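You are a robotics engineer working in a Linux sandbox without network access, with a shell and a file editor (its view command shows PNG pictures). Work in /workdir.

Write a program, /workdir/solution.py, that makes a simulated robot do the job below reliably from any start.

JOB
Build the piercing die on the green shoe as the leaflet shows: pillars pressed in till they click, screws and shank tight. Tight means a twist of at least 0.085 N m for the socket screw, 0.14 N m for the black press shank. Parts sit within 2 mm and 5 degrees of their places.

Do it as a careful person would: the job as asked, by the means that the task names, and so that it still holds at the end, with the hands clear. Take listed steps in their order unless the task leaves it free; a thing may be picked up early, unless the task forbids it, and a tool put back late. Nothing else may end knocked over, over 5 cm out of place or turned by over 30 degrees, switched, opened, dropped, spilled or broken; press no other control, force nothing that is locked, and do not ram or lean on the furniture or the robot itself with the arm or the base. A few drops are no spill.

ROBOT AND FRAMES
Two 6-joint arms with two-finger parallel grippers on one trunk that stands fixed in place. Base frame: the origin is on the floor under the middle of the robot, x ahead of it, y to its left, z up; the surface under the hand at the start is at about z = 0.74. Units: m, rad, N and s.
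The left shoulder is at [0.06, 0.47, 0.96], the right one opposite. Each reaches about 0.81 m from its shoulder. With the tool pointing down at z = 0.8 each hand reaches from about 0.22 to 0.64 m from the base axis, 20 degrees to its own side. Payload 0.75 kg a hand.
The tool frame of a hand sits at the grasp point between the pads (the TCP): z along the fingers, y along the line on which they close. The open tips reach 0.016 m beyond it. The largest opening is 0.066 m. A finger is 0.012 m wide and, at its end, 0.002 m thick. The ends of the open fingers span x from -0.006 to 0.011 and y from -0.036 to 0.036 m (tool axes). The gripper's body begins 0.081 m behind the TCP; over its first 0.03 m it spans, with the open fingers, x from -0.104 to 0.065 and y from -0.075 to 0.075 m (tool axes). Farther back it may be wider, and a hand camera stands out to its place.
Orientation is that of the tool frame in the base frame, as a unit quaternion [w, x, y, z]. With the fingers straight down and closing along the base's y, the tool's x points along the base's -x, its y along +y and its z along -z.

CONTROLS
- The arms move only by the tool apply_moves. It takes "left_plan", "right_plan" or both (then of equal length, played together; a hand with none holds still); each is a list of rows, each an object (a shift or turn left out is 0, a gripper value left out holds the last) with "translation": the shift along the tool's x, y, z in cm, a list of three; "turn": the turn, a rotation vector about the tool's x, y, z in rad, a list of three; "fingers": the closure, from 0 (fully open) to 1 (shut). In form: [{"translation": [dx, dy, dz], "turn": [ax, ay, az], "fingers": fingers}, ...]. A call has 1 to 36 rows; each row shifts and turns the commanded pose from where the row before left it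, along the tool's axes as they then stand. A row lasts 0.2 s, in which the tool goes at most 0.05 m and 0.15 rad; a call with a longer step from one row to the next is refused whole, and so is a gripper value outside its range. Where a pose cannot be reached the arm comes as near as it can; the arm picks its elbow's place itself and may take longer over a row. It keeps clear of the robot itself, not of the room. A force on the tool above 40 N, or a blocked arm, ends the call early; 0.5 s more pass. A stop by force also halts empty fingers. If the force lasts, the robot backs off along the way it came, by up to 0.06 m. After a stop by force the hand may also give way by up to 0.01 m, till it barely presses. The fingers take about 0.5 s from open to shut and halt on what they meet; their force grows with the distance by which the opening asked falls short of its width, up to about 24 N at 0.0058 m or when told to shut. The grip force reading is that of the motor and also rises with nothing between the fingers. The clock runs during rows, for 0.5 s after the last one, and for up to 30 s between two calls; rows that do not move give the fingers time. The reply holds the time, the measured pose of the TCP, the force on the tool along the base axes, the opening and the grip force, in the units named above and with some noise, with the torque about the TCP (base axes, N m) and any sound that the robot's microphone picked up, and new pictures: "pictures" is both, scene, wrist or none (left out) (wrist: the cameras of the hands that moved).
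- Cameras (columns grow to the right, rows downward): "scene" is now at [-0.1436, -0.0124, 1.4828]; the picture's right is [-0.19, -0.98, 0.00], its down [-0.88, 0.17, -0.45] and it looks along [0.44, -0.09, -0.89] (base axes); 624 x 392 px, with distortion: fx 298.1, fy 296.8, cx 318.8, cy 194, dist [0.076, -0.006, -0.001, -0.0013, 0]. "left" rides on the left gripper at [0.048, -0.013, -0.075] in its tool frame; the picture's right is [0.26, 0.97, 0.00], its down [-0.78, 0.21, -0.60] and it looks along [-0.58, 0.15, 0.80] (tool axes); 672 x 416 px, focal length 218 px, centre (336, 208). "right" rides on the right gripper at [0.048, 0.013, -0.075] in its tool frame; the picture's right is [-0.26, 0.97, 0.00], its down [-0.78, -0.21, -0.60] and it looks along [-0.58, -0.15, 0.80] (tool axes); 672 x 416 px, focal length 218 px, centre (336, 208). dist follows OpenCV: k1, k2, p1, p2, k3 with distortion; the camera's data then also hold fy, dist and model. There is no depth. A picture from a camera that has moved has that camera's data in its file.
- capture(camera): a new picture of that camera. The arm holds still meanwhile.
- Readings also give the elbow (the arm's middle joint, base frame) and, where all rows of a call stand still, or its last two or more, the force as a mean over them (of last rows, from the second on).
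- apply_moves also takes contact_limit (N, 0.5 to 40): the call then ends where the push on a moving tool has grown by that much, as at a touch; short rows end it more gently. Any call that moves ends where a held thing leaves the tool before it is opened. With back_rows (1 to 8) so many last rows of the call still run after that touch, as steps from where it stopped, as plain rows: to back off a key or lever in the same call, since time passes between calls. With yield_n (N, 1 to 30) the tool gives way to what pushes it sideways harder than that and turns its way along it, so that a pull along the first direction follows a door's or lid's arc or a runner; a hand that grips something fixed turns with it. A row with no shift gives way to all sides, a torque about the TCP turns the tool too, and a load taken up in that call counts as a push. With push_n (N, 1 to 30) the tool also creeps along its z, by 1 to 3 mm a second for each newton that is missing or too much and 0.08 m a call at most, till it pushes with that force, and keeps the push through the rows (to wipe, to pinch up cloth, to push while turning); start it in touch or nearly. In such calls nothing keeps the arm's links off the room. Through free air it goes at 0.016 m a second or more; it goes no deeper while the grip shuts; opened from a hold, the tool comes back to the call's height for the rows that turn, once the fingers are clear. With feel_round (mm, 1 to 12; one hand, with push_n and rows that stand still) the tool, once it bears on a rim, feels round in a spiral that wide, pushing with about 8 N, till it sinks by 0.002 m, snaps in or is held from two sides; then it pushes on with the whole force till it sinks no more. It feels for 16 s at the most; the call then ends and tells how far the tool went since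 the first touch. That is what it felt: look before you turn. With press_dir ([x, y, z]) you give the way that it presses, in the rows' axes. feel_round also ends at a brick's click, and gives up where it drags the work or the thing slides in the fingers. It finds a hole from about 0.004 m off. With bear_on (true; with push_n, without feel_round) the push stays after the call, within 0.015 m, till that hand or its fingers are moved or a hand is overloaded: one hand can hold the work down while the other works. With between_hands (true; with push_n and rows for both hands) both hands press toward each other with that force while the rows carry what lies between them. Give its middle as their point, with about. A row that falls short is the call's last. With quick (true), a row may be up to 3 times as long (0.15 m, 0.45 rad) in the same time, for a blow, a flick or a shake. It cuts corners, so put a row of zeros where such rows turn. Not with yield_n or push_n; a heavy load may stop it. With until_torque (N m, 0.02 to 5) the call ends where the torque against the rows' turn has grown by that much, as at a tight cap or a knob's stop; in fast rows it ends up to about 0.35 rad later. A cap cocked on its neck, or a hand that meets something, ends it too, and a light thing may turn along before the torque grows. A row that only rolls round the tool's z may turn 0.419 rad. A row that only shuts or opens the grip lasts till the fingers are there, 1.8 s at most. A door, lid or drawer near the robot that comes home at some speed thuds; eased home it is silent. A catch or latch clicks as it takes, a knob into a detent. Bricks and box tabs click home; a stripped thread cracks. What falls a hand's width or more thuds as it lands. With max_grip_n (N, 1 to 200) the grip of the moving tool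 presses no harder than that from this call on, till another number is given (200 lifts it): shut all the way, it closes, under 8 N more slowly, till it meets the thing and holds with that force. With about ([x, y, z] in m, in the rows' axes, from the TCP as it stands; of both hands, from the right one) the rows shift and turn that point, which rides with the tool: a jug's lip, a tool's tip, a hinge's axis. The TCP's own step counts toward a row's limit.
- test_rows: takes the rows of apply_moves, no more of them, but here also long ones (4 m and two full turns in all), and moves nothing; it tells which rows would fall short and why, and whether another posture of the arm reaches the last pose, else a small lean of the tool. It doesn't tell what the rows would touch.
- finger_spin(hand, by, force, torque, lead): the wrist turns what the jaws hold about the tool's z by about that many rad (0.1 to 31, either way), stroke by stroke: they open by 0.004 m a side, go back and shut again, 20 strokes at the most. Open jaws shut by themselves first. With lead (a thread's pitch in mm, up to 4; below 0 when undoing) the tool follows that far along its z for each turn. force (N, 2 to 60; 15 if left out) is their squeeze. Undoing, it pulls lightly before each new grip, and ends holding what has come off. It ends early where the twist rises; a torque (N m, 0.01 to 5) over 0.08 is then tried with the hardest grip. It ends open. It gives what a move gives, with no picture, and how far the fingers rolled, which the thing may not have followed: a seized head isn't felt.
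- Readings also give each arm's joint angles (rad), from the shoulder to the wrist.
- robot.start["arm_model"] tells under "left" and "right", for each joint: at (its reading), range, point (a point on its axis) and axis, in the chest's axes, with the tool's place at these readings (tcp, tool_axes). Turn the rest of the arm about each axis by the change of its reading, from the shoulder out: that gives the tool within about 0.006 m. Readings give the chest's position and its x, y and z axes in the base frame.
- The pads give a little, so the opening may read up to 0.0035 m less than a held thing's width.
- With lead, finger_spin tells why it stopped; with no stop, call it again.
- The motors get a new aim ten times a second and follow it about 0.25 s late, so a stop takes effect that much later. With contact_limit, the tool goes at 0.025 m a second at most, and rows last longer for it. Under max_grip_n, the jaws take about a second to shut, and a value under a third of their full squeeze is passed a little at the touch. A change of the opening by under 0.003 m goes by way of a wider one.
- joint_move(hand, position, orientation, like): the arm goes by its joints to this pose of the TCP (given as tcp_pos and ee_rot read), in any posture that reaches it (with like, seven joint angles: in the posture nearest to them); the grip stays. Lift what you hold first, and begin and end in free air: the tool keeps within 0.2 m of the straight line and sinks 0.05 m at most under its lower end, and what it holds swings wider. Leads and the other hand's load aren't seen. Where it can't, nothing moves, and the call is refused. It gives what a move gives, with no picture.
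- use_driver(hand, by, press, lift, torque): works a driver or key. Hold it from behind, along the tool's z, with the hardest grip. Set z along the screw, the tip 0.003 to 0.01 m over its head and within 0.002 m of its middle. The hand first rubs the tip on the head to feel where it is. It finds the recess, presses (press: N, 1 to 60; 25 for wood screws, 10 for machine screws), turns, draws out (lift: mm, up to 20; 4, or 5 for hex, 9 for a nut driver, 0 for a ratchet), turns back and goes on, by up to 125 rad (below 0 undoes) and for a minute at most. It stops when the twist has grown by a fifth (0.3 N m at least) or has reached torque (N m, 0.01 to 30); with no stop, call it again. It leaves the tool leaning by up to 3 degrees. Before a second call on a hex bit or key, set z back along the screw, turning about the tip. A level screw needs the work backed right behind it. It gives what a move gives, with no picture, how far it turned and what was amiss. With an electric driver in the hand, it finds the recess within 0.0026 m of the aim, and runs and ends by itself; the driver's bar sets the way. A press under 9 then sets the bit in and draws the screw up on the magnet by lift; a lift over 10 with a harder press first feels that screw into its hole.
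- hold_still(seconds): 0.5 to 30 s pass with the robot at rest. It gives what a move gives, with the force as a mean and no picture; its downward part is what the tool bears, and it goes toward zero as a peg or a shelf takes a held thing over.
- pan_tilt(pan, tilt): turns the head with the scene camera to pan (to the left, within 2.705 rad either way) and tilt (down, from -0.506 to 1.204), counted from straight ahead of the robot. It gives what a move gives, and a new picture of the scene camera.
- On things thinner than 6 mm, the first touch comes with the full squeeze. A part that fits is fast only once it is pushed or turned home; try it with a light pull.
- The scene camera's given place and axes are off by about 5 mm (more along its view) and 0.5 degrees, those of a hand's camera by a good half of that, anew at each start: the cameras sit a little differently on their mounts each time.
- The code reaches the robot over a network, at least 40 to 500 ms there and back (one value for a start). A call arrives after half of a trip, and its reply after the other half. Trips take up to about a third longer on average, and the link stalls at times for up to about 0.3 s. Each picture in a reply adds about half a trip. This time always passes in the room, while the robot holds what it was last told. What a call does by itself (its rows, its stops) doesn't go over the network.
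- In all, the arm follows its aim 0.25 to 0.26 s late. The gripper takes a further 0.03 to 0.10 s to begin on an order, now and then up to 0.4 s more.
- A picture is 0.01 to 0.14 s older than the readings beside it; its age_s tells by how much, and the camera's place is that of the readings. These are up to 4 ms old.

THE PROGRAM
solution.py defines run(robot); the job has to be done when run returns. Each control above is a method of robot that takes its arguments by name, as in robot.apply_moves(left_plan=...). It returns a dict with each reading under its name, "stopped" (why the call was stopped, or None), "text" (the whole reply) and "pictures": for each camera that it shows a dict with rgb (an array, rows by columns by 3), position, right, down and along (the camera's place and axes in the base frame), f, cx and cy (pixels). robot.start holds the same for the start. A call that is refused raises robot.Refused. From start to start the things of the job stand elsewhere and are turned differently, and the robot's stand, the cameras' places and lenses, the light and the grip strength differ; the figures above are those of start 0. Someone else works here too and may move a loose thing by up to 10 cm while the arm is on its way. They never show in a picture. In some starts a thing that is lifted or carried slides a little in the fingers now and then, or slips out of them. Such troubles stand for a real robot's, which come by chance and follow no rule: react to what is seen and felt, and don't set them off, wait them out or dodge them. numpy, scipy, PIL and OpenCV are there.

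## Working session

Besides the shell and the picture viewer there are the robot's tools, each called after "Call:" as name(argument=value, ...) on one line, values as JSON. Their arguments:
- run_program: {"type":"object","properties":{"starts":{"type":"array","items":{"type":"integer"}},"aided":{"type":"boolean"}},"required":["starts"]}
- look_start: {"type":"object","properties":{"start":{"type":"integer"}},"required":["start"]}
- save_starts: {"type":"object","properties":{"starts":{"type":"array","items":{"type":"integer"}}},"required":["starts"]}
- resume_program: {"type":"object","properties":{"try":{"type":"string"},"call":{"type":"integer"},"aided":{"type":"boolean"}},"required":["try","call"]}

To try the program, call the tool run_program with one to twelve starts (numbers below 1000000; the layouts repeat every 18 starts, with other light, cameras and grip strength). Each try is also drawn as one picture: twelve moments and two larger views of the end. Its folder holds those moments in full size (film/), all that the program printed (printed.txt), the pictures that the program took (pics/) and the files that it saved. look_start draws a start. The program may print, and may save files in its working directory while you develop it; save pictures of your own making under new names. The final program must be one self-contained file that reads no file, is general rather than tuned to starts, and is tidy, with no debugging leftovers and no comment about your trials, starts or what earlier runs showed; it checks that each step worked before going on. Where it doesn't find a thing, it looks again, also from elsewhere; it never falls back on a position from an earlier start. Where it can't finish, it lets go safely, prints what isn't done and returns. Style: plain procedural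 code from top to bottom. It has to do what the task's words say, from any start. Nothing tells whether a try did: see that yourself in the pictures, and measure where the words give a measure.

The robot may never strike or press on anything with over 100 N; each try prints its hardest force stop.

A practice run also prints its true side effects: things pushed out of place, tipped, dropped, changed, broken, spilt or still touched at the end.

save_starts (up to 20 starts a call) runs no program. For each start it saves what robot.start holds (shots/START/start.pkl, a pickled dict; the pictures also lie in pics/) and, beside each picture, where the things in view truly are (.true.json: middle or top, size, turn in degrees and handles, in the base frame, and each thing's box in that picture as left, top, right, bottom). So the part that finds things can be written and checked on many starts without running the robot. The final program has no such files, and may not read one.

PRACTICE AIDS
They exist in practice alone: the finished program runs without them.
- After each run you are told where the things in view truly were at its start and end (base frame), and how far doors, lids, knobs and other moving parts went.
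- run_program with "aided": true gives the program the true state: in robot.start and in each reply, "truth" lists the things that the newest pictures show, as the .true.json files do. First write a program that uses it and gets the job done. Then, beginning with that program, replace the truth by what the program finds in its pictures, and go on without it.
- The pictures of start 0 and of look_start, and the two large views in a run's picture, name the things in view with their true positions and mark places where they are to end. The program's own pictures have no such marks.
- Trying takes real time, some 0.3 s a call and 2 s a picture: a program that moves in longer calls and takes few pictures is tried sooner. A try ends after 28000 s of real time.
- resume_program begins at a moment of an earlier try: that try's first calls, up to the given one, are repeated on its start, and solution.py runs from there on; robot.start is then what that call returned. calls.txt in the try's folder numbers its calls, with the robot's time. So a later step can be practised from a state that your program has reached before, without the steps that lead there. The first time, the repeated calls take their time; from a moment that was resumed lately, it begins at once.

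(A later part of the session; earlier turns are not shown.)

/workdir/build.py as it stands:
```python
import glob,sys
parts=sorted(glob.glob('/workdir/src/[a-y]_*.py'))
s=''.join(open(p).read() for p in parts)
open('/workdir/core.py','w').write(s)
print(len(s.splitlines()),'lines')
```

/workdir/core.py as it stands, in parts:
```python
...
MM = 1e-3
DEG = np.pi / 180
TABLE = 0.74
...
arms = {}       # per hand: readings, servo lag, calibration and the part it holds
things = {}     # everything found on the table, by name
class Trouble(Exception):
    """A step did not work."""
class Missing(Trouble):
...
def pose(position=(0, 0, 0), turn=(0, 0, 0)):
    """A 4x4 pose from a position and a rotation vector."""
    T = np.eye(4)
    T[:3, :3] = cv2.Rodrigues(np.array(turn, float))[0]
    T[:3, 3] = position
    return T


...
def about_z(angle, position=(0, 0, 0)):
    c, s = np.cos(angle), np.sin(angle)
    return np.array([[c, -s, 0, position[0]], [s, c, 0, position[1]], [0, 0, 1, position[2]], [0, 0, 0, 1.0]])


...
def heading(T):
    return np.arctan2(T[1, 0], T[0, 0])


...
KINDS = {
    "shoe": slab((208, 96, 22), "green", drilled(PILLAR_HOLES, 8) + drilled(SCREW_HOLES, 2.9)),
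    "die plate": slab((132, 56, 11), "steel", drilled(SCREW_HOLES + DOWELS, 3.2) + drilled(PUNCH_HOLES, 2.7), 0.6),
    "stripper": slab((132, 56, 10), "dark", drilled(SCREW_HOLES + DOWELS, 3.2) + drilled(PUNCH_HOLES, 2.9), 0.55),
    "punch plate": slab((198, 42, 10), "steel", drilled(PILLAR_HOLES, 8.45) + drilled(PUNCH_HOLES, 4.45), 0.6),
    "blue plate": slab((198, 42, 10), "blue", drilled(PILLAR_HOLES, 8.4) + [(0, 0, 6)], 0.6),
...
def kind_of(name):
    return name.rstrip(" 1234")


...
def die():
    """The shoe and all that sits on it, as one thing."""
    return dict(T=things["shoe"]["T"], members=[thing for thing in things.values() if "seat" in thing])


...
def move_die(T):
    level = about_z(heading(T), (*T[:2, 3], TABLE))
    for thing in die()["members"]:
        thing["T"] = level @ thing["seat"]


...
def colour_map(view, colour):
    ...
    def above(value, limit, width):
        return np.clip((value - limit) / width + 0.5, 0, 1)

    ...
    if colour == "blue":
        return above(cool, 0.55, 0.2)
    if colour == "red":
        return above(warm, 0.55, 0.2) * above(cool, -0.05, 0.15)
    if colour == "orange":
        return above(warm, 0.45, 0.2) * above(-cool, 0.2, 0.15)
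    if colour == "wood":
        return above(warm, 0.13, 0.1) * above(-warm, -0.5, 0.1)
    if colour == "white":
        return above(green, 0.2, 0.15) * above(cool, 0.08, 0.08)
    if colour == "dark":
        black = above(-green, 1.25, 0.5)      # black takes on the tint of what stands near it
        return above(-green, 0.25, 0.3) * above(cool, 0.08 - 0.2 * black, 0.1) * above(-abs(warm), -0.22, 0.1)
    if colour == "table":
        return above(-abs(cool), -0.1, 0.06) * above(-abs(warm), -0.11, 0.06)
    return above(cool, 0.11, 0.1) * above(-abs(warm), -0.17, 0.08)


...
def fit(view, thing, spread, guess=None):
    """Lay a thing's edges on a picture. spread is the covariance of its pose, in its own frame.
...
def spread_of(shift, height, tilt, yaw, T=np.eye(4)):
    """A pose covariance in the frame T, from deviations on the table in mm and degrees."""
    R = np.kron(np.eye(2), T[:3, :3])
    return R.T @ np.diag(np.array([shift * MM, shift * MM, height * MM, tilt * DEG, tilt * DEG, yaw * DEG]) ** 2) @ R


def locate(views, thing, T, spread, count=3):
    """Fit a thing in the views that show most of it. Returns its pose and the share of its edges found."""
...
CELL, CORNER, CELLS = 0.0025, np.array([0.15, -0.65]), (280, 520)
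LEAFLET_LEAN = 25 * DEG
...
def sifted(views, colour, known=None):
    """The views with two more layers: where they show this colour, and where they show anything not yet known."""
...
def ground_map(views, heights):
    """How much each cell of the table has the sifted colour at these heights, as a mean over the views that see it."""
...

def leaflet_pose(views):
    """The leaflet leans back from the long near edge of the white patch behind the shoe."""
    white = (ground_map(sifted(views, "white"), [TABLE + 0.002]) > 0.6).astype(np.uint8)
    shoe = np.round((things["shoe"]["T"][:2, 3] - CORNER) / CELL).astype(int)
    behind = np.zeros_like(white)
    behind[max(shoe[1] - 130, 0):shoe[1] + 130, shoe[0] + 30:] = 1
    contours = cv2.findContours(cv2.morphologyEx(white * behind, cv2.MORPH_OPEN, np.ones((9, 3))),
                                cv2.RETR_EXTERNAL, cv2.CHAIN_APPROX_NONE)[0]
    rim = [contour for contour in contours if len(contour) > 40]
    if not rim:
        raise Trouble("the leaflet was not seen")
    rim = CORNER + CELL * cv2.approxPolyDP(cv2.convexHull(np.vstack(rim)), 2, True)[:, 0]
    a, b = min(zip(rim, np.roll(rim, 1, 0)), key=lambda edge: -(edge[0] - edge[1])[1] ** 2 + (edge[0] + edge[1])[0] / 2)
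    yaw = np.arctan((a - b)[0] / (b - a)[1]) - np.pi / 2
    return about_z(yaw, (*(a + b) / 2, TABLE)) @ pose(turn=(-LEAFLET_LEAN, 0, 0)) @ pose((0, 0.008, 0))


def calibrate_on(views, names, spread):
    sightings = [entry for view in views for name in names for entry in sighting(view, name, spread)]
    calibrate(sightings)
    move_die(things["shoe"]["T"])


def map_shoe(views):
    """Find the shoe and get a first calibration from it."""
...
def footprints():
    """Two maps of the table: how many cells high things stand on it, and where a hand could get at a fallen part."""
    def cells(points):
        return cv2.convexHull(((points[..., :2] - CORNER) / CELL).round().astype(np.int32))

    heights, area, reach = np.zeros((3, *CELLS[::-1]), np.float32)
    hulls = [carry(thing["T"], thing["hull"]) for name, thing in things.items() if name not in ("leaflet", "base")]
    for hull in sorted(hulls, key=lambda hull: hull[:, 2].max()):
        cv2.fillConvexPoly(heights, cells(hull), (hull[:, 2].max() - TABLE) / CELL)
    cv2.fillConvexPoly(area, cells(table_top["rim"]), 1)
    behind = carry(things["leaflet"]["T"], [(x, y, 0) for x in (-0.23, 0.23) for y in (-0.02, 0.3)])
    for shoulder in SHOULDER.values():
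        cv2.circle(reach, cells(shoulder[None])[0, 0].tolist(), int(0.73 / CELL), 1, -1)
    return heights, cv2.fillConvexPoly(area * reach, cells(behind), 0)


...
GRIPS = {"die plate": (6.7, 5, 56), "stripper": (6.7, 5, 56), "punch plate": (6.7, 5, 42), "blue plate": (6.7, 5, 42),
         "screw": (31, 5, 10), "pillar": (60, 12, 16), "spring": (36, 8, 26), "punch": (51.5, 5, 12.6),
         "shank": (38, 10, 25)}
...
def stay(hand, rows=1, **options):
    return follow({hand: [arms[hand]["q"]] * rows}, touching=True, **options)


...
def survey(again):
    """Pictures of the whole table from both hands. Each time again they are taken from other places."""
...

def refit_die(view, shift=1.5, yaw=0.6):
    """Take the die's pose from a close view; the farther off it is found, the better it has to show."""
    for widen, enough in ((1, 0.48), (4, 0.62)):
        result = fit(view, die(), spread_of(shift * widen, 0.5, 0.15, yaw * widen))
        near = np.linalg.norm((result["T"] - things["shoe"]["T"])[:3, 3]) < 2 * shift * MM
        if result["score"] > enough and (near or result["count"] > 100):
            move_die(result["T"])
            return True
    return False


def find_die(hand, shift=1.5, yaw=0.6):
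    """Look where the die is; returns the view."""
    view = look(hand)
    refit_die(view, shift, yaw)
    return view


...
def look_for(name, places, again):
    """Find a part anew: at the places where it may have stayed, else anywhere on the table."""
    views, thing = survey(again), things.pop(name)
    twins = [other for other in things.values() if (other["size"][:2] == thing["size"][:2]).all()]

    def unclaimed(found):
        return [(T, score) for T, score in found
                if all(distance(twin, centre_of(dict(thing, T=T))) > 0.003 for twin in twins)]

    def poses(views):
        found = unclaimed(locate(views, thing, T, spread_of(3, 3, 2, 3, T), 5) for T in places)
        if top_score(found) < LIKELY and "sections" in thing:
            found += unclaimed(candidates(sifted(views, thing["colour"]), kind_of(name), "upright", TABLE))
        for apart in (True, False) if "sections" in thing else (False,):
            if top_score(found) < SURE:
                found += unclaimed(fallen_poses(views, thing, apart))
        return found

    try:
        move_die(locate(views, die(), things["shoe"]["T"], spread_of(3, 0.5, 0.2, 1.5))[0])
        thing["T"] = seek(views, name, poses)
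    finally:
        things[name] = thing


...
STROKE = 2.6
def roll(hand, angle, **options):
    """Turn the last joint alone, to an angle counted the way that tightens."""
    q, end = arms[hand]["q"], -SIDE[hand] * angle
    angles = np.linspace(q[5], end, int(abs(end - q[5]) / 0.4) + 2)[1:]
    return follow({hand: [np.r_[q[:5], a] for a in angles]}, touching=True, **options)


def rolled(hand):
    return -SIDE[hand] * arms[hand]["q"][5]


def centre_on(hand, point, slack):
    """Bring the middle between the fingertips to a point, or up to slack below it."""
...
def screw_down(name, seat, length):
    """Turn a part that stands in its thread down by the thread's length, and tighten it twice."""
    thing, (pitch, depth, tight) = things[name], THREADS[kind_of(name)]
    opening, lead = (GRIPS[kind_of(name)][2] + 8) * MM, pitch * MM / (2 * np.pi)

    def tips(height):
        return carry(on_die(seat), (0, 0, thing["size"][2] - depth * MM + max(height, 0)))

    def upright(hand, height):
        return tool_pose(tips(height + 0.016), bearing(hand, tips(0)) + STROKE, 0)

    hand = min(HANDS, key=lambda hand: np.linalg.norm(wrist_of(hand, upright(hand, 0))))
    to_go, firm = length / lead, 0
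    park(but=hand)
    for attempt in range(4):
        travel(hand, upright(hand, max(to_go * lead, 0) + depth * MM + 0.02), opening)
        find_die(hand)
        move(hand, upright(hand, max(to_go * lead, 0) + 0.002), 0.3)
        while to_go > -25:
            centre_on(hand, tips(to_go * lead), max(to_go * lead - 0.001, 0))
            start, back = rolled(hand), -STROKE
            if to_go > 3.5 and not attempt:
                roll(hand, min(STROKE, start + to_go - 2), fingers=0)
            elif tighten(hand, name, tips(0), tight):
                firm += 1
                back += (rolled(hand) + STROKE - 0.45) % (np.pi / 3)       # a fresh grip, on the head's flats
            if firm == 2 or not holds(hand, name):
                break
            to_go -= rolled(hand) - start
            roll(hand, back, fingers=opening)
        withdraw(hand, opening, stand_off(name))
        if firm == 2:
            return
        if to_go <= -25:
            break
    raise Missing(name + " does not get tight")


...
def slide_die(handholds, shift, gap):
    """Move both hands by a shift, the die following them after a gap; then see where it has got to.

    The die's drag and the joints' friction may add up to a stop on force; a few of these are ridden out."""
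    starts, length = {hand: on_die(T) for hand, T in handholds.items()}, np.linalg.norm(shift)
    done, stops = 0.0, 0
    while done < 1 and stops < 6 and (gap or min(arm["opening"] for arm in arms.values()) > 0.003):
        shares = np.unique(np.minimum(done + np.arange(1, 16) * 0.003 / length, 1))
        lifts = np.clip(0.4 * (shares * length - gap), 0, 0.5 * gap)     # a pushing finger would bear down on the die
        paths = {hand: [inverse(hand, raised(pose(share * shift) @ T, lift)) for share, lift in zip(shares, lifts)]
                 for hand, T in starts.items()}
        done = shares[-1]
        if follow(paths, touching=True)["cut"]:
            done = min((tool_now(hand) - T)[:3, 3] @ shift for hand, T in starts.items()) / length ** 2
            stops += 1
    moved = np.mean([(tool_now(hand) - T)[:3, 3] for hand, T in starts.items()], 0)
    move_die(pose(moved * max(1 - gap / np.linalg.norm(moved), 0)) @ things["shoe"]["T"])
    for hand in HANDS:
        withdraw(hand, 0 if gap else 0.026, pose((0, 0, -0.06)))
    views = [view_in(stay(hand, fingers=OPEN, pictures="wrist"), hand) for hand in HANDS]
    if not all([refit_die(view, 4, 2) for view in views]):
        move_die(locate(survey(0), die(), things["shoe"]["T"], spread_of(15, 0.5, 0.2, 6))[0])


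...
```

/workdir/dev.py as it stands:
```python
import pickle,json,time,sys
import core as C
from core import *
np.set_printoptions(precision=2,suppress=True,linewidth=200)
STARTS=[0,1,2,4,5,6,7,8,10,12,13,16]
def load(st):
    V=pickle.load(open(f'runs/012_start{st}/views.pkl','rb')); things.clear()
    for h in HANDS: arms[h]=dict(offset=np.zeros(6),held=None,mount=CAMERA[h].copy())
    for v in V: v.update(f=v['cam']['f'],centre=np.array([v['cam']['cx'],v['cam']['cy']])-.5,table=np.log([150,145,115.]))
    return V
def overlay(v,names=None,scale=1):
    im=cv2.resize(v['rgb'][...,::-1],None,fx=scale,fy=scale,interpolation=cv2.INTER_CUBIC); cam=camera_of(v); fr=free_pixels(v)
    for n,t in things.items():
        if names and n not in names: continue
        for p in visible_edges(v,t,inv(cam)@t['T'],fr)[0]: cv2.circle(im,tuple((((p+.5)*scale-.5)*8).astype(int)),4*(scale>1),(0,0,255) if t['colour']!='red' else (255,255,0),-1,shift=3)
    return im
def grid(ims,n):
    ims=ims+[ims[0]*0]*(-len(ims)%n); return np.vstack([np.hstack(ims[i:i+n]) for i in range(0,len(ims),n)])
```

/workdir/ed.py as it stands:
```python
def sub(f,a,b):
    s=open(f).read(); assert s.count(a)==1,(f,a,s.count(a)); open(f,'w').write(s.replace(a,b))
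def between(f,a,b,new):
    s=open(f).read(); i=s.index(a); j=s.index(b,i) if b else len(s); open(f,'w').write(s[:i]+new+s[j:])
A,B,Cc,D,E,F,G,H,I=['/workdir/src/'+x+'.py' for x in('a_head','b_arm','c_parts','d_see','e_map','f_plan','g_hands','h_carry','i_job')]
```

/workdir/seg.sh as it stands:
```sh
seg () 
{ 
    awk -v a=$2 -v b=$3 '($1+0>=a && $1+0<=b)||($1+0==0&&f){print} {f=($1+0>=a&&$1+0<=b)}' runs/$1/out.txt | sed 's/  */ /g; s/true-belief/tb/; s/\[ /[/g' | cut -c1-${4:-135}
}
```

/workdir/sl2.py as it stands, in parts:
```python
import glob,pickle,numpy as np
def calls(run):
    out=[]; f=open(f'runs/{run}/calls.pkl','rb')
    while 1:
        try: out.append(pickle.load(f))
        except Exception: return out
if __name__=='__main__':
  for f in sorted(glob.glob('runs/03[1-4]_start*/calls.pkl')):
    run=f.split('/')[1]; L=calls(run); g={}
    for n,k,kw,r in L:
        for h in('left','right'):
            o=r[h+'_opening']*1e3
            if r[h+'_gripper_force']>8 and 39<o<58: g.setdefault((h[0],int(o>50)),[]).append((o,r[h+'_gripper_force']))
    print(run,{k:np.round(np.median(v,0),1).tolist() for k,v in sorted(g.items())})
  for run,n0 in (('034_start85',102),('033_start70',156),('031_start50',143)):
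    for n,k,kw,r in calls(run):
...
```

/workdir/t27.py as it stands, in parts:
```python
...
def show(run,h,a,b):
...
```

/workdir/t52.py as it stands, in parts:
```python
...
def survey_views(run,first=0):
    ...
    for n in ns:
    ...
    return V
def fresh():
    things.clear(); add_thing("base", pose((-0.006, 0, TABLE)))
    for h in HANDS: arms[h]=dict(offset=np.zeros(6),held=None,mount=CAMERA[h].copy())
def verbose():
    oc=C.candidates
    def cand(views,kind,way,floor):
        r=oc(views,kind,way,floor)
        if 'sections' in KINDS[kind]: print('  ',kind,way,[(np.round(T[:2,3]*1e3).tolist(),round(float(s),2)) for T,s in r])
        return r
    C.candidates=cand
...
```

```bash
cd /workdir && . seg.sh; seg 041_start160 432 480 150; cat lost.py; cat src/f_plan.py
```

```text
 433 972 fit die s0.86 n715 [0.5 -0.9 0.1] tb [1.6 1.1 11. ] z
 433 972 fit spring 1 s0.86 n91 [0.5 -0.2 1. -0.1 -0.2 0. ] tb [0.7 1.2 -1. ] z[0.766, 0.812] tilt 0 yaw 171.0
 433 972 = off_seat 1.0
 433 972 == STATE step 7 spring
 433 972 bring spring 2 [83. 0. 26.] 0.0 None
 433 972 pick_up spring 2 right c16.5 lean 60
 438 995 fit spring 2 s0.76 n121 [0.3 1.3 1. 0. 0.1 -0. ] tb [-0.1 -0.1 -0.5] z[0.74, 0.786] tilt 0 yaw -121.0
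 438 995 = settle 2.4
 442 1004 = settle 1.9
 443 1005 draw_out right [652.1 -17.9 740.5]
 444 1007 = move [9.6 298.2 16.3] tilt 0.1 F[15. 8. -15.] tz-0.31 o24.9
 445 1008 held spring 2 0.72 0.70 0.68 [-0.6 -0.8 0.9 -0.1 0.4 0. ] tb [0.3 0.3 -1.4] z[0.756, 0.802] tilt 0 yaw -121.0
 445 1008 set_down right [83. 0. 26.] True
 446 1010 # apply_moves stopped in row 10 (right hand): the held thing left the tool; the commanded pose is now the measured one []
spring 2 slipped out of the fingers
 446 1010 look_for spring 2 0
 446 1010 survey 0
 477 1134 close_views [0.4 -0.1 0.8]
"""offline test of look_for on logged losses"""
import glob,sys,os,copy
from dev import *
from sl2 import calls
TRUE={'blue plate':'pressure plate','punch':'piercing punch'}
def load_lost(f):
    run=f.split('/')[1]; name,places,a,t,tt,n=pickle.load(open(f,'rb'))
    arms.update(a); things.clear(); things.update(t); table_top.update(tt)
    ns=sorted(int(os.path.basename(g)[:-4]) for g in glob.glob(f'runs/{run}/views/*.pkl')); ns=[k for k in ns if k>n][:24]
    if len(ns)<24: return None
    V=[]
    for k in ns:
        v=pickle.load(open(f'runs/{run}/views/{k}.pkl','rb'))[0]; v['rgb']=cv2.imdecode(v['rgb'],1); V.append(v)
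    kind=TRUE.get(kind_of(name),kind_of(name)); tr={}
    for k,_,_,r in calls(run):
        if k in ns:
            for x in r.get('truth',[]):
                if kind in x['name']: tr[x['name'],tuple(np.round(x['centre'],2))]=x
    others=[centre_of(th) for k,th in things.items() if k!=name and kind_of(k)==kind_of(name)]
    tr=[x for x in tr.values() if all(np.linalg.norm(o-x['centre'])>.012 for o in others)]
    return name,places,V,tr
if __name__=='__main__':
    of=C.fallen_poses; seen=[]
    def ff(*a): r=of(*a); seen.append(sorted([round(float(s),2) for T,s in r])[::-1]); return r
    C.fallen_poses=ff
    fs=[f for a in sys.argv[1:] for f in sorted(glob.glob(f'runs/{a}.pkl'))]
    for f in fs:
        L=load_lost(f)
        if not L: continue
        name,places,V,tr=L; C.survey=lambda again:V; t0=time.time()
        try: C.look_for(name,places,0); c=centre_of(things[name]); o='err %s tilt %.0f yaw %.0f'%(np.round(min([(c-x['centre'])*1e3 for x in tr],key=np.linalg.norm,default=c*1e3)),np.arccos(things[name]['T'][2,2])/DEG,heading(things[name]['T'])/DEG)
        except Trouble as e: o=str(e)
        print(f[5:-4],name,[(np.round(np.array(x['centre'])*1e3).astype(int).tolist(),x.get('tilt_deg',x.get('tilt')),x.get('turn_deg',x.get('yaw'))) for x in tr][:2],o,seen,'%.0fs'%(time.time()-t0),flush=True); seen.clear()
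# ---------------------------------------------------------------- planning

BLOCKED = 100
SLENDER = ("screw", "punch")     # held by a thin head, they swivel between the pads under a small side force
# Height of the grip above the part's foot, its depth between the pads and the part's width there, in mm.
GRIPS = {"die plate": (6.7, 5, 56), "stripper": (6.7, 5, 56), "punch plate": (6.7, 5, 42), "blue plate": (6.7, 5, 42),
         "screw": (31, 5, 10), "pillar": (60, 12, 16), "spring": (36, 8, 26), "punch": (51.5, 5, 12.6),
         "shank": (38, 10, 25)}


def box_points(low, high, step):
    axes = [np.linspace(a, b, (b - a) // step + 2) for a, b in zip(low, high)]
    grid = np.stack(np.meshgrid(*axes), -1).reshape(-1, 3)
    return grid[((grid == low) | (grid == high)).any(1)] * MM


BODY = np.vstack([box_points((-17, -75, -104), (17, 75, -81), 10), box_points((32, -30, -102), (70, 30, -66), 10),
                  box_points((-106, -36, -150), (-50, 36, -98), 14), box_points((-35, -35, -235), (35, 35, -100), 24)])
WEDGE = np.array([(x, y, 16 - back) for back in range(0, 89, 6) for y in (0, min(2 + 0.42 * back, 26))
                  for x in np.linspace(max(-5 - 0.33 * back, -27), min(8 + 0.27 * back, 27), 5)]) * MM
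SLEEVE = np.array([(0, 0, -40), (30, 0, -20), (-30, 0, -20), (0, 30, -20), (0, -30, -20)]) * MM


def hand_points(hand, T, opening):
    """Points on the hand and the forearm, and the room that each of them should be given."""
    finger = WEDGE + [0, opening / 2, 0]
    points = np.vstack([BODY, finger, finger * [1, -1, 1]])
    forearm = SHOULDER[hand] + np.linspace(0.65, 1, 9)[:, None, None] * wrist_of(hand, T) + SLEEVE
    room = np.clip(0.002 + 0.2 * (0.016 - points[:, 2]), 0, 0.016)
    return np.vstack([carry(T, points), *forearm]), np.r_[room, np.full(45, 0.016)]


def body_points(thing):
    x, y, z = (thing["size"] / MM * [0.5, 0.5, 1]).round().astype(int)
    return box_points((-x, -y, 0), (x, y, z), 12)


def crowding(points, room, ignore=()):
    """A cost for how little of their room the table and the things on it leave these points."""
    gaps = [points[:, 2] - TABLE]
    low, high = points.min(0) - room.max(), points.max(0) + room.max()
    for name, thing in things.items():
        corners = carry(thing["T"], thing["hull"])
        if name not in ignore and (corners.min(0) < high).all() and (corners.max(0) > low).all():
            near = points[:, 2] - room < corners[:, 2].max()
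            gaps.append(room.copy())
            gaps[-1][near] = distance(thing, points[near])
    shares = np.clip((gaps / room).min(1), -1, 1)
    return (8 * (1 - shares) ** 2 + BLOCKED * (gaps < 0.35 * room - 0.0015).any(1)).sum()


def grasp_pose(point, yaw, lean, depth):
    """The tool's pose with a point in the middle of the pads, at a depth behind their tips."""
    return tool_pose(point, yaw, lean) @ pose((-0.0015, 0, depth - 0.016))


def grasps(name):
    """The tool's poses in a part's frame for holding it, each with a cost."""
    height, depth, width = np.array(GRIPS[kind_of(name)]) * MM
    for arm in arms.values():
        if arm["held"] == name:
            return [(inv(arm["grip"]), 0)]
    if "sections" not in things[name]:
        return [(grasp_pose((0, 0, height + (0.1 * abs(lean) + shallow) * MM), 0, lean * DEG, depth),
                 (lean / 20) ** 2 + 3 * shallow) for shallow in (0, 2, 3.5) for lean in range(-15, 31, 5)]
    found = []
    for lean in np.arange(-140, 141, 5) * DEG:
        cost = min((lean / 0.7) ** 2, 3)
        found.append((grasp_pose((0, 0, height), 0, lean, depth), cost))
        if abs(lean) > 0.6:
            over_table = (width / 2 - 0.0013 - 0.0065 * abs(np.cos(lean))) / abs(np.sin(lean))
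            if over_table < depth:
                found.append((grasp_pose((0, 0, height), 0, lean, over_table), cost + 4))
    return found


def opening_for(name):
    return min(OPEN, (GRIPS[kind_of(name)][2] + 16) * MM)


def stand_off(name):
    """The tool's step back from a grasp that takes the fingers clear of the part."""
    return pose((0, 0, GRIPS[kind_of(name)][0] * MM - things[name]["size"][2] - 0.04))


def entry_at(name, T):
    """How far a part at T has to rise to come free of all holes and pins."""
    feet = carry(T, [(x, y, 0) for x, y, _ in things[name].get("holes", [(0, 0, 0)])])
    rises = np.arange(0.0005, 0.1, 0.0005)
    points = feet + rises[:, None, None] * [0, 0, 1]
    others = [other for key, other in things.items() if key not in (name, "handle", "leaflet")]
    inside = [(distance(other, points) < 0).any(1) for other in others]
    return rises[np.any(inside, 0)].max(initial=0)


def stances(name, T, hands=HANDS, lifting=False):
    """For each hand and grasp, the least cost of putting a part at T or lifting it from there, and the spin for it."""
    back, rise, opening, found = stand_off(name), entry_at(name, T) + 0.02, opening_for(name), {}
    for hand in hands:
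        spins = np.arange(0, 2 * np.pi, np.pi / 12 if "sections" in things[name] else np.pi)
        if "sections" in things[name] and abs(T[2, 2]) > 0.9:
            spins = np.sign(T[2, 2]) * (bearing(hand, T[:3, 3]) - heading(T)) + np.arange(48) * np.pi / 24
        spun = np.array([T @ about_z(spin) for spin in spins])
        for number, (grasp, cost) in enumerate(grasps(name)):
            tools = zip(spins, spun @ grasp)
            options = [(max(strain(hand, P) for P in (G, G @ back, raised(G, rise))), spin, G)
                       for spin, G in tools if G[2, 2] < -0.3 and strain(hand, G) < 12]
            best = BLOCKED
            for awkward, spin, G in sorted(options, key=lambda option: option[0]):
                if lifting:
                    awkward += 50 * max(sum(moments(hand, inverse(hand, G), things[name]["mass"])) - EASY_LIFT, 0) ** 2
                total = awkward
                for P in (G, G @ back, raised(G, rise)):
                    if total < best:
                        total = max(total, awkward + crowding(*hand_points(hand, P, opening), [name]))
                if total < best:
                    best, found[hand, number] = total, (total + cost / 2, spin)
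    return found


def transfer(name, here, there):
    """The cheapest way to carry a part between two places, from the stances at both."""
    ways = [dict(cost=here[key][0] + there[key][0], hand=key[0], number=key[1], spins=(here[key][1], there[key][1]))
            for key in here if key in there]
    way = min(ways, key=lambda way: way["cost"], default=dict(cost=np.inf, number=0))
    return dict(way, name=name, grasp=grasps(name)[way["number"]][0])


def spare_spot(name, hand):
    """The freest place on the table within a hand's easy reach, away from the shoe's lane."""
    middle = things["shoe"]["T"][1, 3]
    spots = np.array([(x, middle + y, TABLE + 0.005)
                      for x in np.arange(0.24, 0.6, 0.01) for y in np.arange(-0.46, 0.46, 0.01)])
    gaps = np.min([distance(thing, spots) for key, thing in things.items() if key != name], 0)
    gaps -= things[name]["size"][0] / 2
    reach = np.hypot(*(spots - SHOULDER[hand])[:, :2].T)
    merit = np.minimum(gaps, 0.07) - 0.3 * np.maximum(abs(reach - 0.38) - 0.08, 0) - 0.02 * abs(reach - 0.38)
    merit -= 0.5 * np.maximum(0.22 - abs(spots[:, 1] - middle), 0)
    return next(spots[index, :2] for index in np.argsort(-merit) if on_table(spots[index], 0.05))


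def detour(name, here, goal=None):
    """The cheapest way to set a part down on a spare spot, counting the way on from there to its goal."""
    thing, best = things[name], dict(cost=np.inf)
    spots = {hand: spare_spot(name, hand) for hand in {key[0] for key in here}}
    for hand, spot in spots.items():
        if "sections" in thing:
            rests = [(lying(thing, spot, yaw), 5) for yaw in np.arange(12) * np.pi / 6]
            rests[:0] = [] if kind_of(name) == "punch" else [(pose((*spot, TABLE)), 0)]
        else:
            rests = [(about_z(yaw, (*spot, TABLE)), 0) for yaw in np.arange(4) * np.pi / 4]
        for T, cost in rests:
            if cost < best["cost"]:
                there = stances(name, T, [hand])
                way = transfer(name, here, there)
                way["cost"] += cost + (0 if goal is None else transfer(name, there, goal)["cost"])
                best = min(best, dict(way, target=T), key=lambda way: way["cost"])
    return best


def route(hand, T):
    """Joint readings up from here and across to a pose above T, by the lowest way that is clear; and that pose."""
    start, arm, best = tool_now(hand), arms[hand], (np.inf,)
    share = np.linspace(0, 1, 17)[:, None]
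    for extra in (0, 0.02, 0.04, 0.06, 0.08, 0.11, 0.14, 0.18):
        height = max(start[2, 3], T[2, 3]) + extra
        A, B = raised(start, height - start[2, 3]), raised(T, height - T[2, 3])
        for bend in (0, 0.5):
            across = (1 - share) * inverse(hand, A) + share * inverse(hand, B)
            across = np.clip(across + bend * np.sin(np.pi * share) * [0, -0.5, 1, 0, -0.5, 0], JOINT_LOW, JOINT_HIGH)
            cost = 8 * extra + bend
            for q in across:
                if cost < best[0]:
                    tool = forward(hand, q + arm["offset"])[0]
                    points = hand_points(hand, tool, arm["opening"])[0]
                    if arm["held"]:
                        points = np.vstack([points, carry(tool @ arm["grip"], body_points(things[arm["held"]]))])
                    cost += crowding(points, np.full(len(points), 0.028), [arm["held"]]) / 2
            if cost < best[0]:
                best = cost, A, across, B
    _, A, across, B = best
    return straight(hand, start, A) + paced(across), B
```

```bash
cd /workdir && . seg.sh; seg 041_start160 477 570 150 | head -30; cat > e8.py <<'EOF'
from ed import *
sub(E,'int(0.73 / CELL)','int(0.76 / CELL)')
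sub(D,'''    if colour == "white":
        return above(green, 0.2, 0.15) * above(cool, 0.08, 0.08)
''','''    if colour == "white":
        return above(blue, 0, 4)
''')
between(E,'def leaflet_pose(views):','def calibrate_on','''def leaflet_pose(views):
    """The leaflet leans back from the long straight line behind the shoe at which the table gives way to white."""
    white = ground_map(sifted(views, "white"), [TABLE + 0.002])
    rise = np.clip(25 * (np.roll(white, -2, 1) - np.roll(white, 2, 1)), -1, 1)
    rise[:, :int((things["shoe"]["T"][0, 3] + 0.08 - CORNER[0]) / CELL)] = 0
    x, y = np.meshgrid(*[np.arange(-90, 91) * CELL] * 2)
    lines = []
    for yaw in np.arange(-115, -64.9, 0.5) * DEG:
        c, s = np.cos(yaw), np.sin(yaw)
        line = np.exp(-((c * y - s * x) / 0.004) ** 2) * (abs(c * x + s * y) < KINDS["leaflet"]["size"][0] / 2)
        _, share, _, cell = cv2.minMaxLoc(cv2.filter2D(rise, -1, line / line.sum(), borderType=cv2.BORDER_CONSTANT))
        lines.append((share, yaw, cell))
    share, yaw, cell = max(lines)
    if share < 0.55:
        raise Trouble("the leaflet was not seen")
    foot = about_z(yaw, (*CORNER + CELL * np.array(cell), TABLE))
    return foot @ pose(turn=(-LEAFLET_LEAN, 0, 0)) @ pose((0, 0.008, 0))


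''')
EOF
cat ed.py; python e8.py && python build.py && grep -n -A22 "def leaflet_pose" core.py | tail -8
cat > t57.py <<'EOF'
"""leaflet: old against new"""
from t52 import *
import importlib.util
src=open('v/core_041.py').read()
for run in sorted(p.split('/')[1] for p in glob.glob('runs/%s/views'%sys.argv[1]))[int(sys.argv[2])::2]:
    try:
        V=survey_views(run); fresh(); map_shoe(V)
    except Exception as e: print(run,e); continue
    O={}; exec(src,O); O['arms'].update(arms); O['things'].update(things)
    try: A=O['leaflet_pose'](V)
    except Exception as e: A=np.eye(4)
    m=[]; om=cv2.minMaxLoc
    def mm(x): r=om(x); m.append(r[1]); return r
    cv2.minMaxLoc=mm; t0=time.time()
    try: B=leaflet_pose(V)
    except Trouble: B=np.eye(4)
    cv2.minMaxLoc=om
    print(run,int(run.split('start')[1])%18,np.round(B[:2,3]*1e3),'%.1f'%(heading(B)/DEG),'s%.2f'%max(m),'diff',np.round((B-A)[:2,3]*1e3),'%.1f'%((heading(B)-heading(A))/DEG),flush=True)
EOF
(python t57.py '0[34][1457]*' 0 > v/l0.txt & python t57.py '0[34][1457]*' 1 > v/l1.txt; wait); sort -k2n v/l0.txt v/l1.txt | sed 's/_start/_/'
```

```text
 477 1134 close_views [0.4 -0.1 0.8]
 490 1186 = close_views [352. -86. 791.] 3 views
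 490 1186 close_views [0.7 -0.1 0.8]
 502 1230 = close_views [659. -60. 763.] 3 views
not seen: spring 2
 502 1230 look_for spring 2 1
 502 1230 survey 1
 533 1356 close_views [0.4 -0.1 0.8]
 546 1407 = close_views [354. -86. 789.] 3 views
 546 1407 close_views [0.7 -0.1 0.8]
 558 1450 = close_views [660. -62. 763.] 3 views
 558 1450 close_views [0.7 -0. 0.8]
 570 1491 = close_views [652. -19. 763.] 3 views
not seen: spring 2
 570 1491 look_for spring 2 2
Traceback (most recent call last):
def sub(f,a,b):
    s=open(f).read(); assert s.count(a)==1,(f,a,s.count(a)); open(f,'w').write(s.replace(a,b))
def between(f,a,b,new):
    s=open(f).read(); i=s.index(a); j=s.index(b,i) if b else len(s); open(f,'w').write(s[:i]+new+s[j:])
A,B,Cc,D,E,F,G,H,I=['/workdir/src/'+x+'.py' for x in('a_head','b_arm','c_parts','d_see','e_map','f_plan','g_hands','h_carry','i_job')]
2017 lines
880-    foot = about_z(yaw, (*CORNER + CELL * np.array(cell), TABLE))
881-    return foot @ pose(turn=(-LEAFLET_LEAN, 0, 0)) @ pose((0, 0.008, 0))
882-
883-
884-def calibrate_on(views, names, spread):
885-    sightings = [entry for view in views for name in names for entry in sighting(view, name, spread)]
886-    calibrate(sightings)
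887-    move_die(things["shoe"]["T"])
031_36 0 [625.  78.] -90.0 s0.98 diff [-2.  3.] 0.0
034_0 0 [625.  75.] -90.0 s0.98 diff [-2.  0.] 0.0
035_90 0 [625.  78.] -90.0 s0.98 diff [-2.  1.] 0.0
041_144 0 [625.  73.] -90.0 s0.97 diff [-4. -2.] 0.3
031_37 1 [687.  74.] -96.0 s0.98 diff [-4. -0.] -0.2
034_55 1 [687.  74.] -96.0 s0.99 diff [-2.  0.] 0.2
035_91 1 [687.  74.] -96.0 s0.98 diff [-4. -0.] -0.2
041_127 1 [687.  72.] -96.0 s0.98 diff [ -5. -17.] 0.8
041_145 1 [687.  72.] -96.0 s0.97 diff [687.  72.] -96.0
041_163 1 [687.  77.] -96.0 s0.97 diff [687.  77.] -96.0
034_2 2 [717.  97.] -92.5 s0.98 diff [ -0. 158.] -2.5
037_110 2 [715. 100.] -92.5 s0.99 diff [ -4. -36.] 0.4
031_39 3 [667. -49.] -80.0 s0.99 diff [-3. -4.] 0.4
034_75 3 [667. -49.] -80.0 s0.99 diff [-2.  9.] -0.4
035_93 3 [670. -56.] -79.5 s0.98 diff [ -1. -14.] 0.5
037_111 3 [670. -56.] -79.5 s0.97 diff [-14.  45.] 0.4
031_58 4 [ 700. -134.] -98.5 s0.98 diff [ -9. -39.] 1.0
035_94 4 [ 700. -134.] -98.5 s0.98 diff [ -6. -30.] 0.6
037_112 4 [ 697. -134.] -98.5 s0.99 diff [-10. -50.] 0.4
041_148 4 [ 697. -134.] -98.5 s0.99 diff [-6. -2.] 0.1
031_41 5 [745. -71.] -96.0 s0.98 diff [-4. -1.] -0.1
034_77 5 [747. -71.] -96.0 s0.98 diff [  1. 172.] -3.8
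041_149 5 [742. -71.] -96.0 s0.99 diff [-7.  0.] 0.2
034_78 6 [637. -41.] -78.5 s0.98 diff [-3. -1.] 0.4
035_96 6 [637. -44.] -78.5 s0.98 diff [-2.  6.] -0.3
037_114 6 [637. -46.] -78.0 s0.98 diff [-5. 15.] -0.2
031_43 7 [617. -14.] -82.5 s0.98 diff [-2. -1.] -0.0
034_79 7 [617. -17.] -82.5 s0.97 diff [-1. -5.] 0.3
035_97 7 [617. -17.] -82.5 s0.98 diff [-1.  6.] -0.1
031_44 8 [730.  90.] -88.0 s0.99 diff [-5. -7.] 1.1
037_116 8 [730.  93.] -88.0 s0.99 diff [-6. 13.] 0.7
031_45 9 [670.  70.] -91.0 s0.98 diff [-3. 16.] -0.3
034_81 9 [670.  70.] -91.0 s0.98 diff [-4.  1.] 0.0
035_99 9 [670.  70.] -91.0 s0.98 diff [-4.  1.] 0.0
037_117 9 [670.  70.] -91.0 s0.98 diff [-4. 41.] -0.6
031_46 10 [762. -47.] -85.5 s0.99 diff [-10.  45.] -0.2
034_82 10 [765. -47.] -85.5 s0.99 diff [-3. -4.] 0.3
035_100 10 [762. -49.] -85.5 s0.99 diff [-5. -5.] 0.4
037_118 10 [765. -47.] -85.5 s0.98 diff [-4. 12.] -0.4
035_101 11 [652. -52.] -89.5 s0.98 diff [-2. -1.] -0.2
037_119 11 [650. -50.] -89.5 s0.99 diff [-1. -1.] 0.2
041_155 11 [650. -52.] -89.5 s0.97 diff [-1. -4.] 0.2
034_12 12 [637.  -5.] -90.5 s0.97 diff [-4. -0.] -0.8
037_120 12 [637.  -5.] -90.5 s0.98 diff [-2. -2.] 0.2
031_49 13 [660.  31.] -84.5 s0.98 diff [-2.  2.] -0.0
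034_85 13 [660.  31.] -84.0 s0.98 diff [-4.  3.] 0.2
037_121 13 [660.  31.] -84.0 s0.98 diff [-4.  4.] 0.8
031_50 14 [ 692. -105.] -92.5 s0.98 diff [ -4. -40.] 0.4
035_104 14 [ 692. -105.] -92.0 s0.98 diff [-2.  6.] 0.1
037_122 14 [ 695. -103.] -92.5 s0.97 diff [-3.  1.] -0.4
035_105 15 [667. -31.] -94.5 s0.99 diff [ -4. -21.] 0.4
041_141 15 [667. -33.] -94.5 s0.99 diff [-4. -3.] -0.1
041_159 15 [667. -33.] -94.5 s0.98 diff [-4. -3.] -0.0
031_52 16 [ 737. -116.] -95.5 s0.97 diff [ -4. -16.] 0.2
034_70 16 [ 735. -118.] -95.0 s0.98 diff [-4. -0.] -0.5
037_124 16 [ 732. -121.] -95.0 s0.99 diff [ -6. -26.] 0.1
041_142 16 [ 735. -118.] -95.0 s0.99 diff [ -5. -40.] 0.2
041_160 16 [ 735. -121.] -95.0 s0.98 diff [ -4. -12.] 0.5
035_107 17 [662. -49.] -85.0 s0.97 diff [-13.  86.] 0.3
041_161 17 [662. -52.] -85.0 s0.98 diff [-3. -4.] 0.2
```

```bash
cd /workdir && cat > e9.py <<'EOF'
from ed import *
between(G,'def refit_die(','def find_die','''def refit_die(view, shift=1.5, yaw=0.6):
    """Take the die's pose from a close view; the farther off it is found, the better it has to show."""
    best = dict(T=things["shoe"]["T"], score=0)
    for widen, enough in ((1, 0.48), (4, 0.62), (10, 0.65)):
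        if best["score"] < 0.68:
            result = fit(view, die(), spread_of(shift * widen, 0.5, 0.15, yaw * widen))
            near = np.linalg.norm((result["T"] - things["shoe"]["T"])[:3, 3]) < 2 * shift * MM
            if result["score"] > max(enough, best["score"] + 0.08) and (near or result["count"] > 100):
                best = result
    move_die(best["T"])
    return best["score"] > 0


''')
sub(H,'''        move_die(locate(views, die(), things["shoe"]["T"], spread_of(3, 0.5, 0.2, 1.5))[0])
''','''        relocate_die(views)
''')
sub(I,'''        move_die(locate(survey(0), die(), things["shoe"]["T"], spread_of(15, 0.5, 0.2, 6))[0])
''','''        relocate_die(survey(0))
''')
sub(G,'''def find_die(''','''def relocate_die(views):
    """Take the die's pose from a survey, whether it has been pushed a little or far."""
    found = [locate(views, die(), things["shoe"]["T"], spread_of(shift, 0.5, 0.2, 0.4 * shift)) for shift in (3, 15)]
    move_die(max(found, key=lambda entry: entry[1])[0])


def find_die(''')
sub(I,'''(GRIPS[kind_of(name)][2] + 8) * MM''','''(GRIPS[kind_of(name)][2] + 12) * MM''')
sub(I,'''            start, back = rolled(hand), -STROKE
            if to_go > 3.5 and not attempt:
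                roll''','''            start, back, running = rolled(hand), -STROKE, to_go > 3.5 and not attempt
            if running:
                roll''')
sub(I,'''            to_go -= rolled(hand) - start
''','''            to_go -= rolled(hand) - start
            if not running:     # a tight head draws the hand aside, where a finger would catch on it
                stay(hand, fingers=opening)
                centre_on(hand, tips(0), 0)
''')
EOF
python e9.py && python build.py; cat > t58.py <<'EOF'
from dev import *
for n in (330,342,354):
    v,a,t=pickle.load(open(f'runs/041_start161/views/{n}.pkl','rb')); v['rgb']=cv2.imdecode(v['rgb'],1); arms.update(a); things.clear(); things.update(t)
    T0=things['shoe']['T']; sc=[]; f=C.fit
    def ff(*a): r=f(*a); sc.append('%.2f'%r['score']); return r
    C.fit=ff; C.refit_die(v); C.fit=f; print(n,sc,(things['shoe']['T']-T0)[:2,3]*1e3)
EOF
python t58.py; python - <<'EOF'
import sys; sys.argv=['x']
exec(open('/workdir/lost.py').read().replace("if __name__=='__main__':","C.close_views=lambda p:(print('close',np.round(p*1e3)),[])[1]\nsys.argv=['x','041_start160/lost_446','041_start161/lost_363','041_start127/lost_*','041_start142/lost_*']\nif 1:"))
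EOF
sed -i "s/^    verbose()$/    verbose(); C.close_views=lambda p:(print('close',np.round(p*1e3)),[])[1]/" t52.py; python t52.py 041_start145 041_start163
```

```text
2028 lines
330 ['0.57', '0.84'] [-0.03 12.22]
342 ['0.50', '0.83'] [ 0.62 15.62]
354 ['0.56', '0.86'] [ 0.78 16.2 ]
041_start160/lost_446 spring 2 [([665, -45, 753], 90, -158.0)] err [-0. -2. -1.] tilt 90 yaw -69 [[0.92, 0.85, 0.84, 0.82, 0.82]] 4s
close [ 408. -188.  757.]
close [191. 263. 769.]
close [ 197. -102.  763.]
041_start161/lost_363 screw 1 [([327, -82, 772], 0, -128.0)] not seen: screw 1 [[0.42, 0.42, 0.39, 0.35, 0.32, 0.29], [0.42, 0.42, 0.42, 0.4, 0.39, 0.37], [0.44, 0.43, 0.42, 0.41, 0.34, 0.29], [0.5, 0.45, 0.41, 0.36, 0.36, 0.35], [0.46, 0.42, 0.39, 0.38, 0.34, 0.28], [0.46, 0.45, 0.42, 0.41, 0.4, 0.38], [0.43, 0.42, 0.41, 0.41, 0.37, 0.27], [0.43, 0.43, 0.42, 0.39, 0.39, 0.35]] 23s
close [ 458. -457.  745.]
close [ 371. -189.  757.]
close [ 318. -214.  757.]
041_start127/lost_343 screw 1 [([461, -458, 744], 85, 97.0)] err [-3.  2.  1.] tilt 86 yaw 170 [[0.61], [0.63, 0.51, 0.49, 0.46, 0.41, 0.4], [0.62], [0.63, 0.47, 0.47, 0.46, 0.36], [0.63], [0.62, 0.48, 0.47, 0.43, 0.4, 0.38], [0.62], [0.63, 0.49, 0.47, 0.41, 0.4, 0.39]] 21s
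041_start142/lost_523 spring 2 [([652, -18, 763], 0, -121.0)] err [-2. -2. -0.] tilt 0 yaw -1 [[0.81, 0.68, 0.64, 0.63, 0.57, 0.29]] 3s
041_start145
   spring upright [([316.0, 111.0], 0.84), ([610.0, 38.0], 0.86)]
   spring upright [([316.0, 111.0], 0.84)]
   shank upright [([294.0, -159.0], 0.72), ([630.0, 25.0], 0.24), ([590.0, 47.0], 0.29), ([293.0, -160.0], 0.63)]
   screw upright [([468.0, 152.0], 0.84), ([325.0, -70.0], 0.86), ([431.0, 212.0], 0.38), ([596.0, 42.0], 0.5), ([628.0, 30.0], 0.0)]
   screw upright [([468.0, 152.0], 0.84), ([431.0, 212.0], 0.38), ([596.0, 42.0], 0.49), ([628.0, 30.0], 0.0)]
   rim [ 0.24 -0.63] [0.77 0.58] leaflet [0.69 0.07] margins {'spring 1': 0.157, 'spring 2': 0.076, 'shank': 0.056, 'screw 1': 0.087, 'screw 2': 0.228}
041_start163
   spring upright [([609.0, 39.0], 0.81), ([315.0, 110.0], 0.88), ([615.0, 43.0], 0.5)]
   spring upright [([609.0, 39.0], 0.81), ([615.0, 43.0], 0.49)]
   shank upright [([293.0, -159.0], 0.9), ([232.0, -237.0], 0.37), ([227.0, -214.0], 0.43), ([228.0, -111.0], 0.45), ([465.0, 150.0], 0.11), ([212.0, 85.0], 0.23)]
   screw upright [([467.0, 152.0], 0.84), ([324.0, -70.0], 0.87), ([318.0, -215.0], 0.53)]
   screw upright [([467.0, 152.0], 0.83), ([318.0, -215.0], 0.53)]
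   rim [ 0.18 -0.64] [0.77 0.58] leaflet [0.69 0.08] margins {'spring 1': 0.122, 'spring 2': 0.158, 'shank': 0.082, 'screw 1': 0.119, 'screw 2': 0.277}
```

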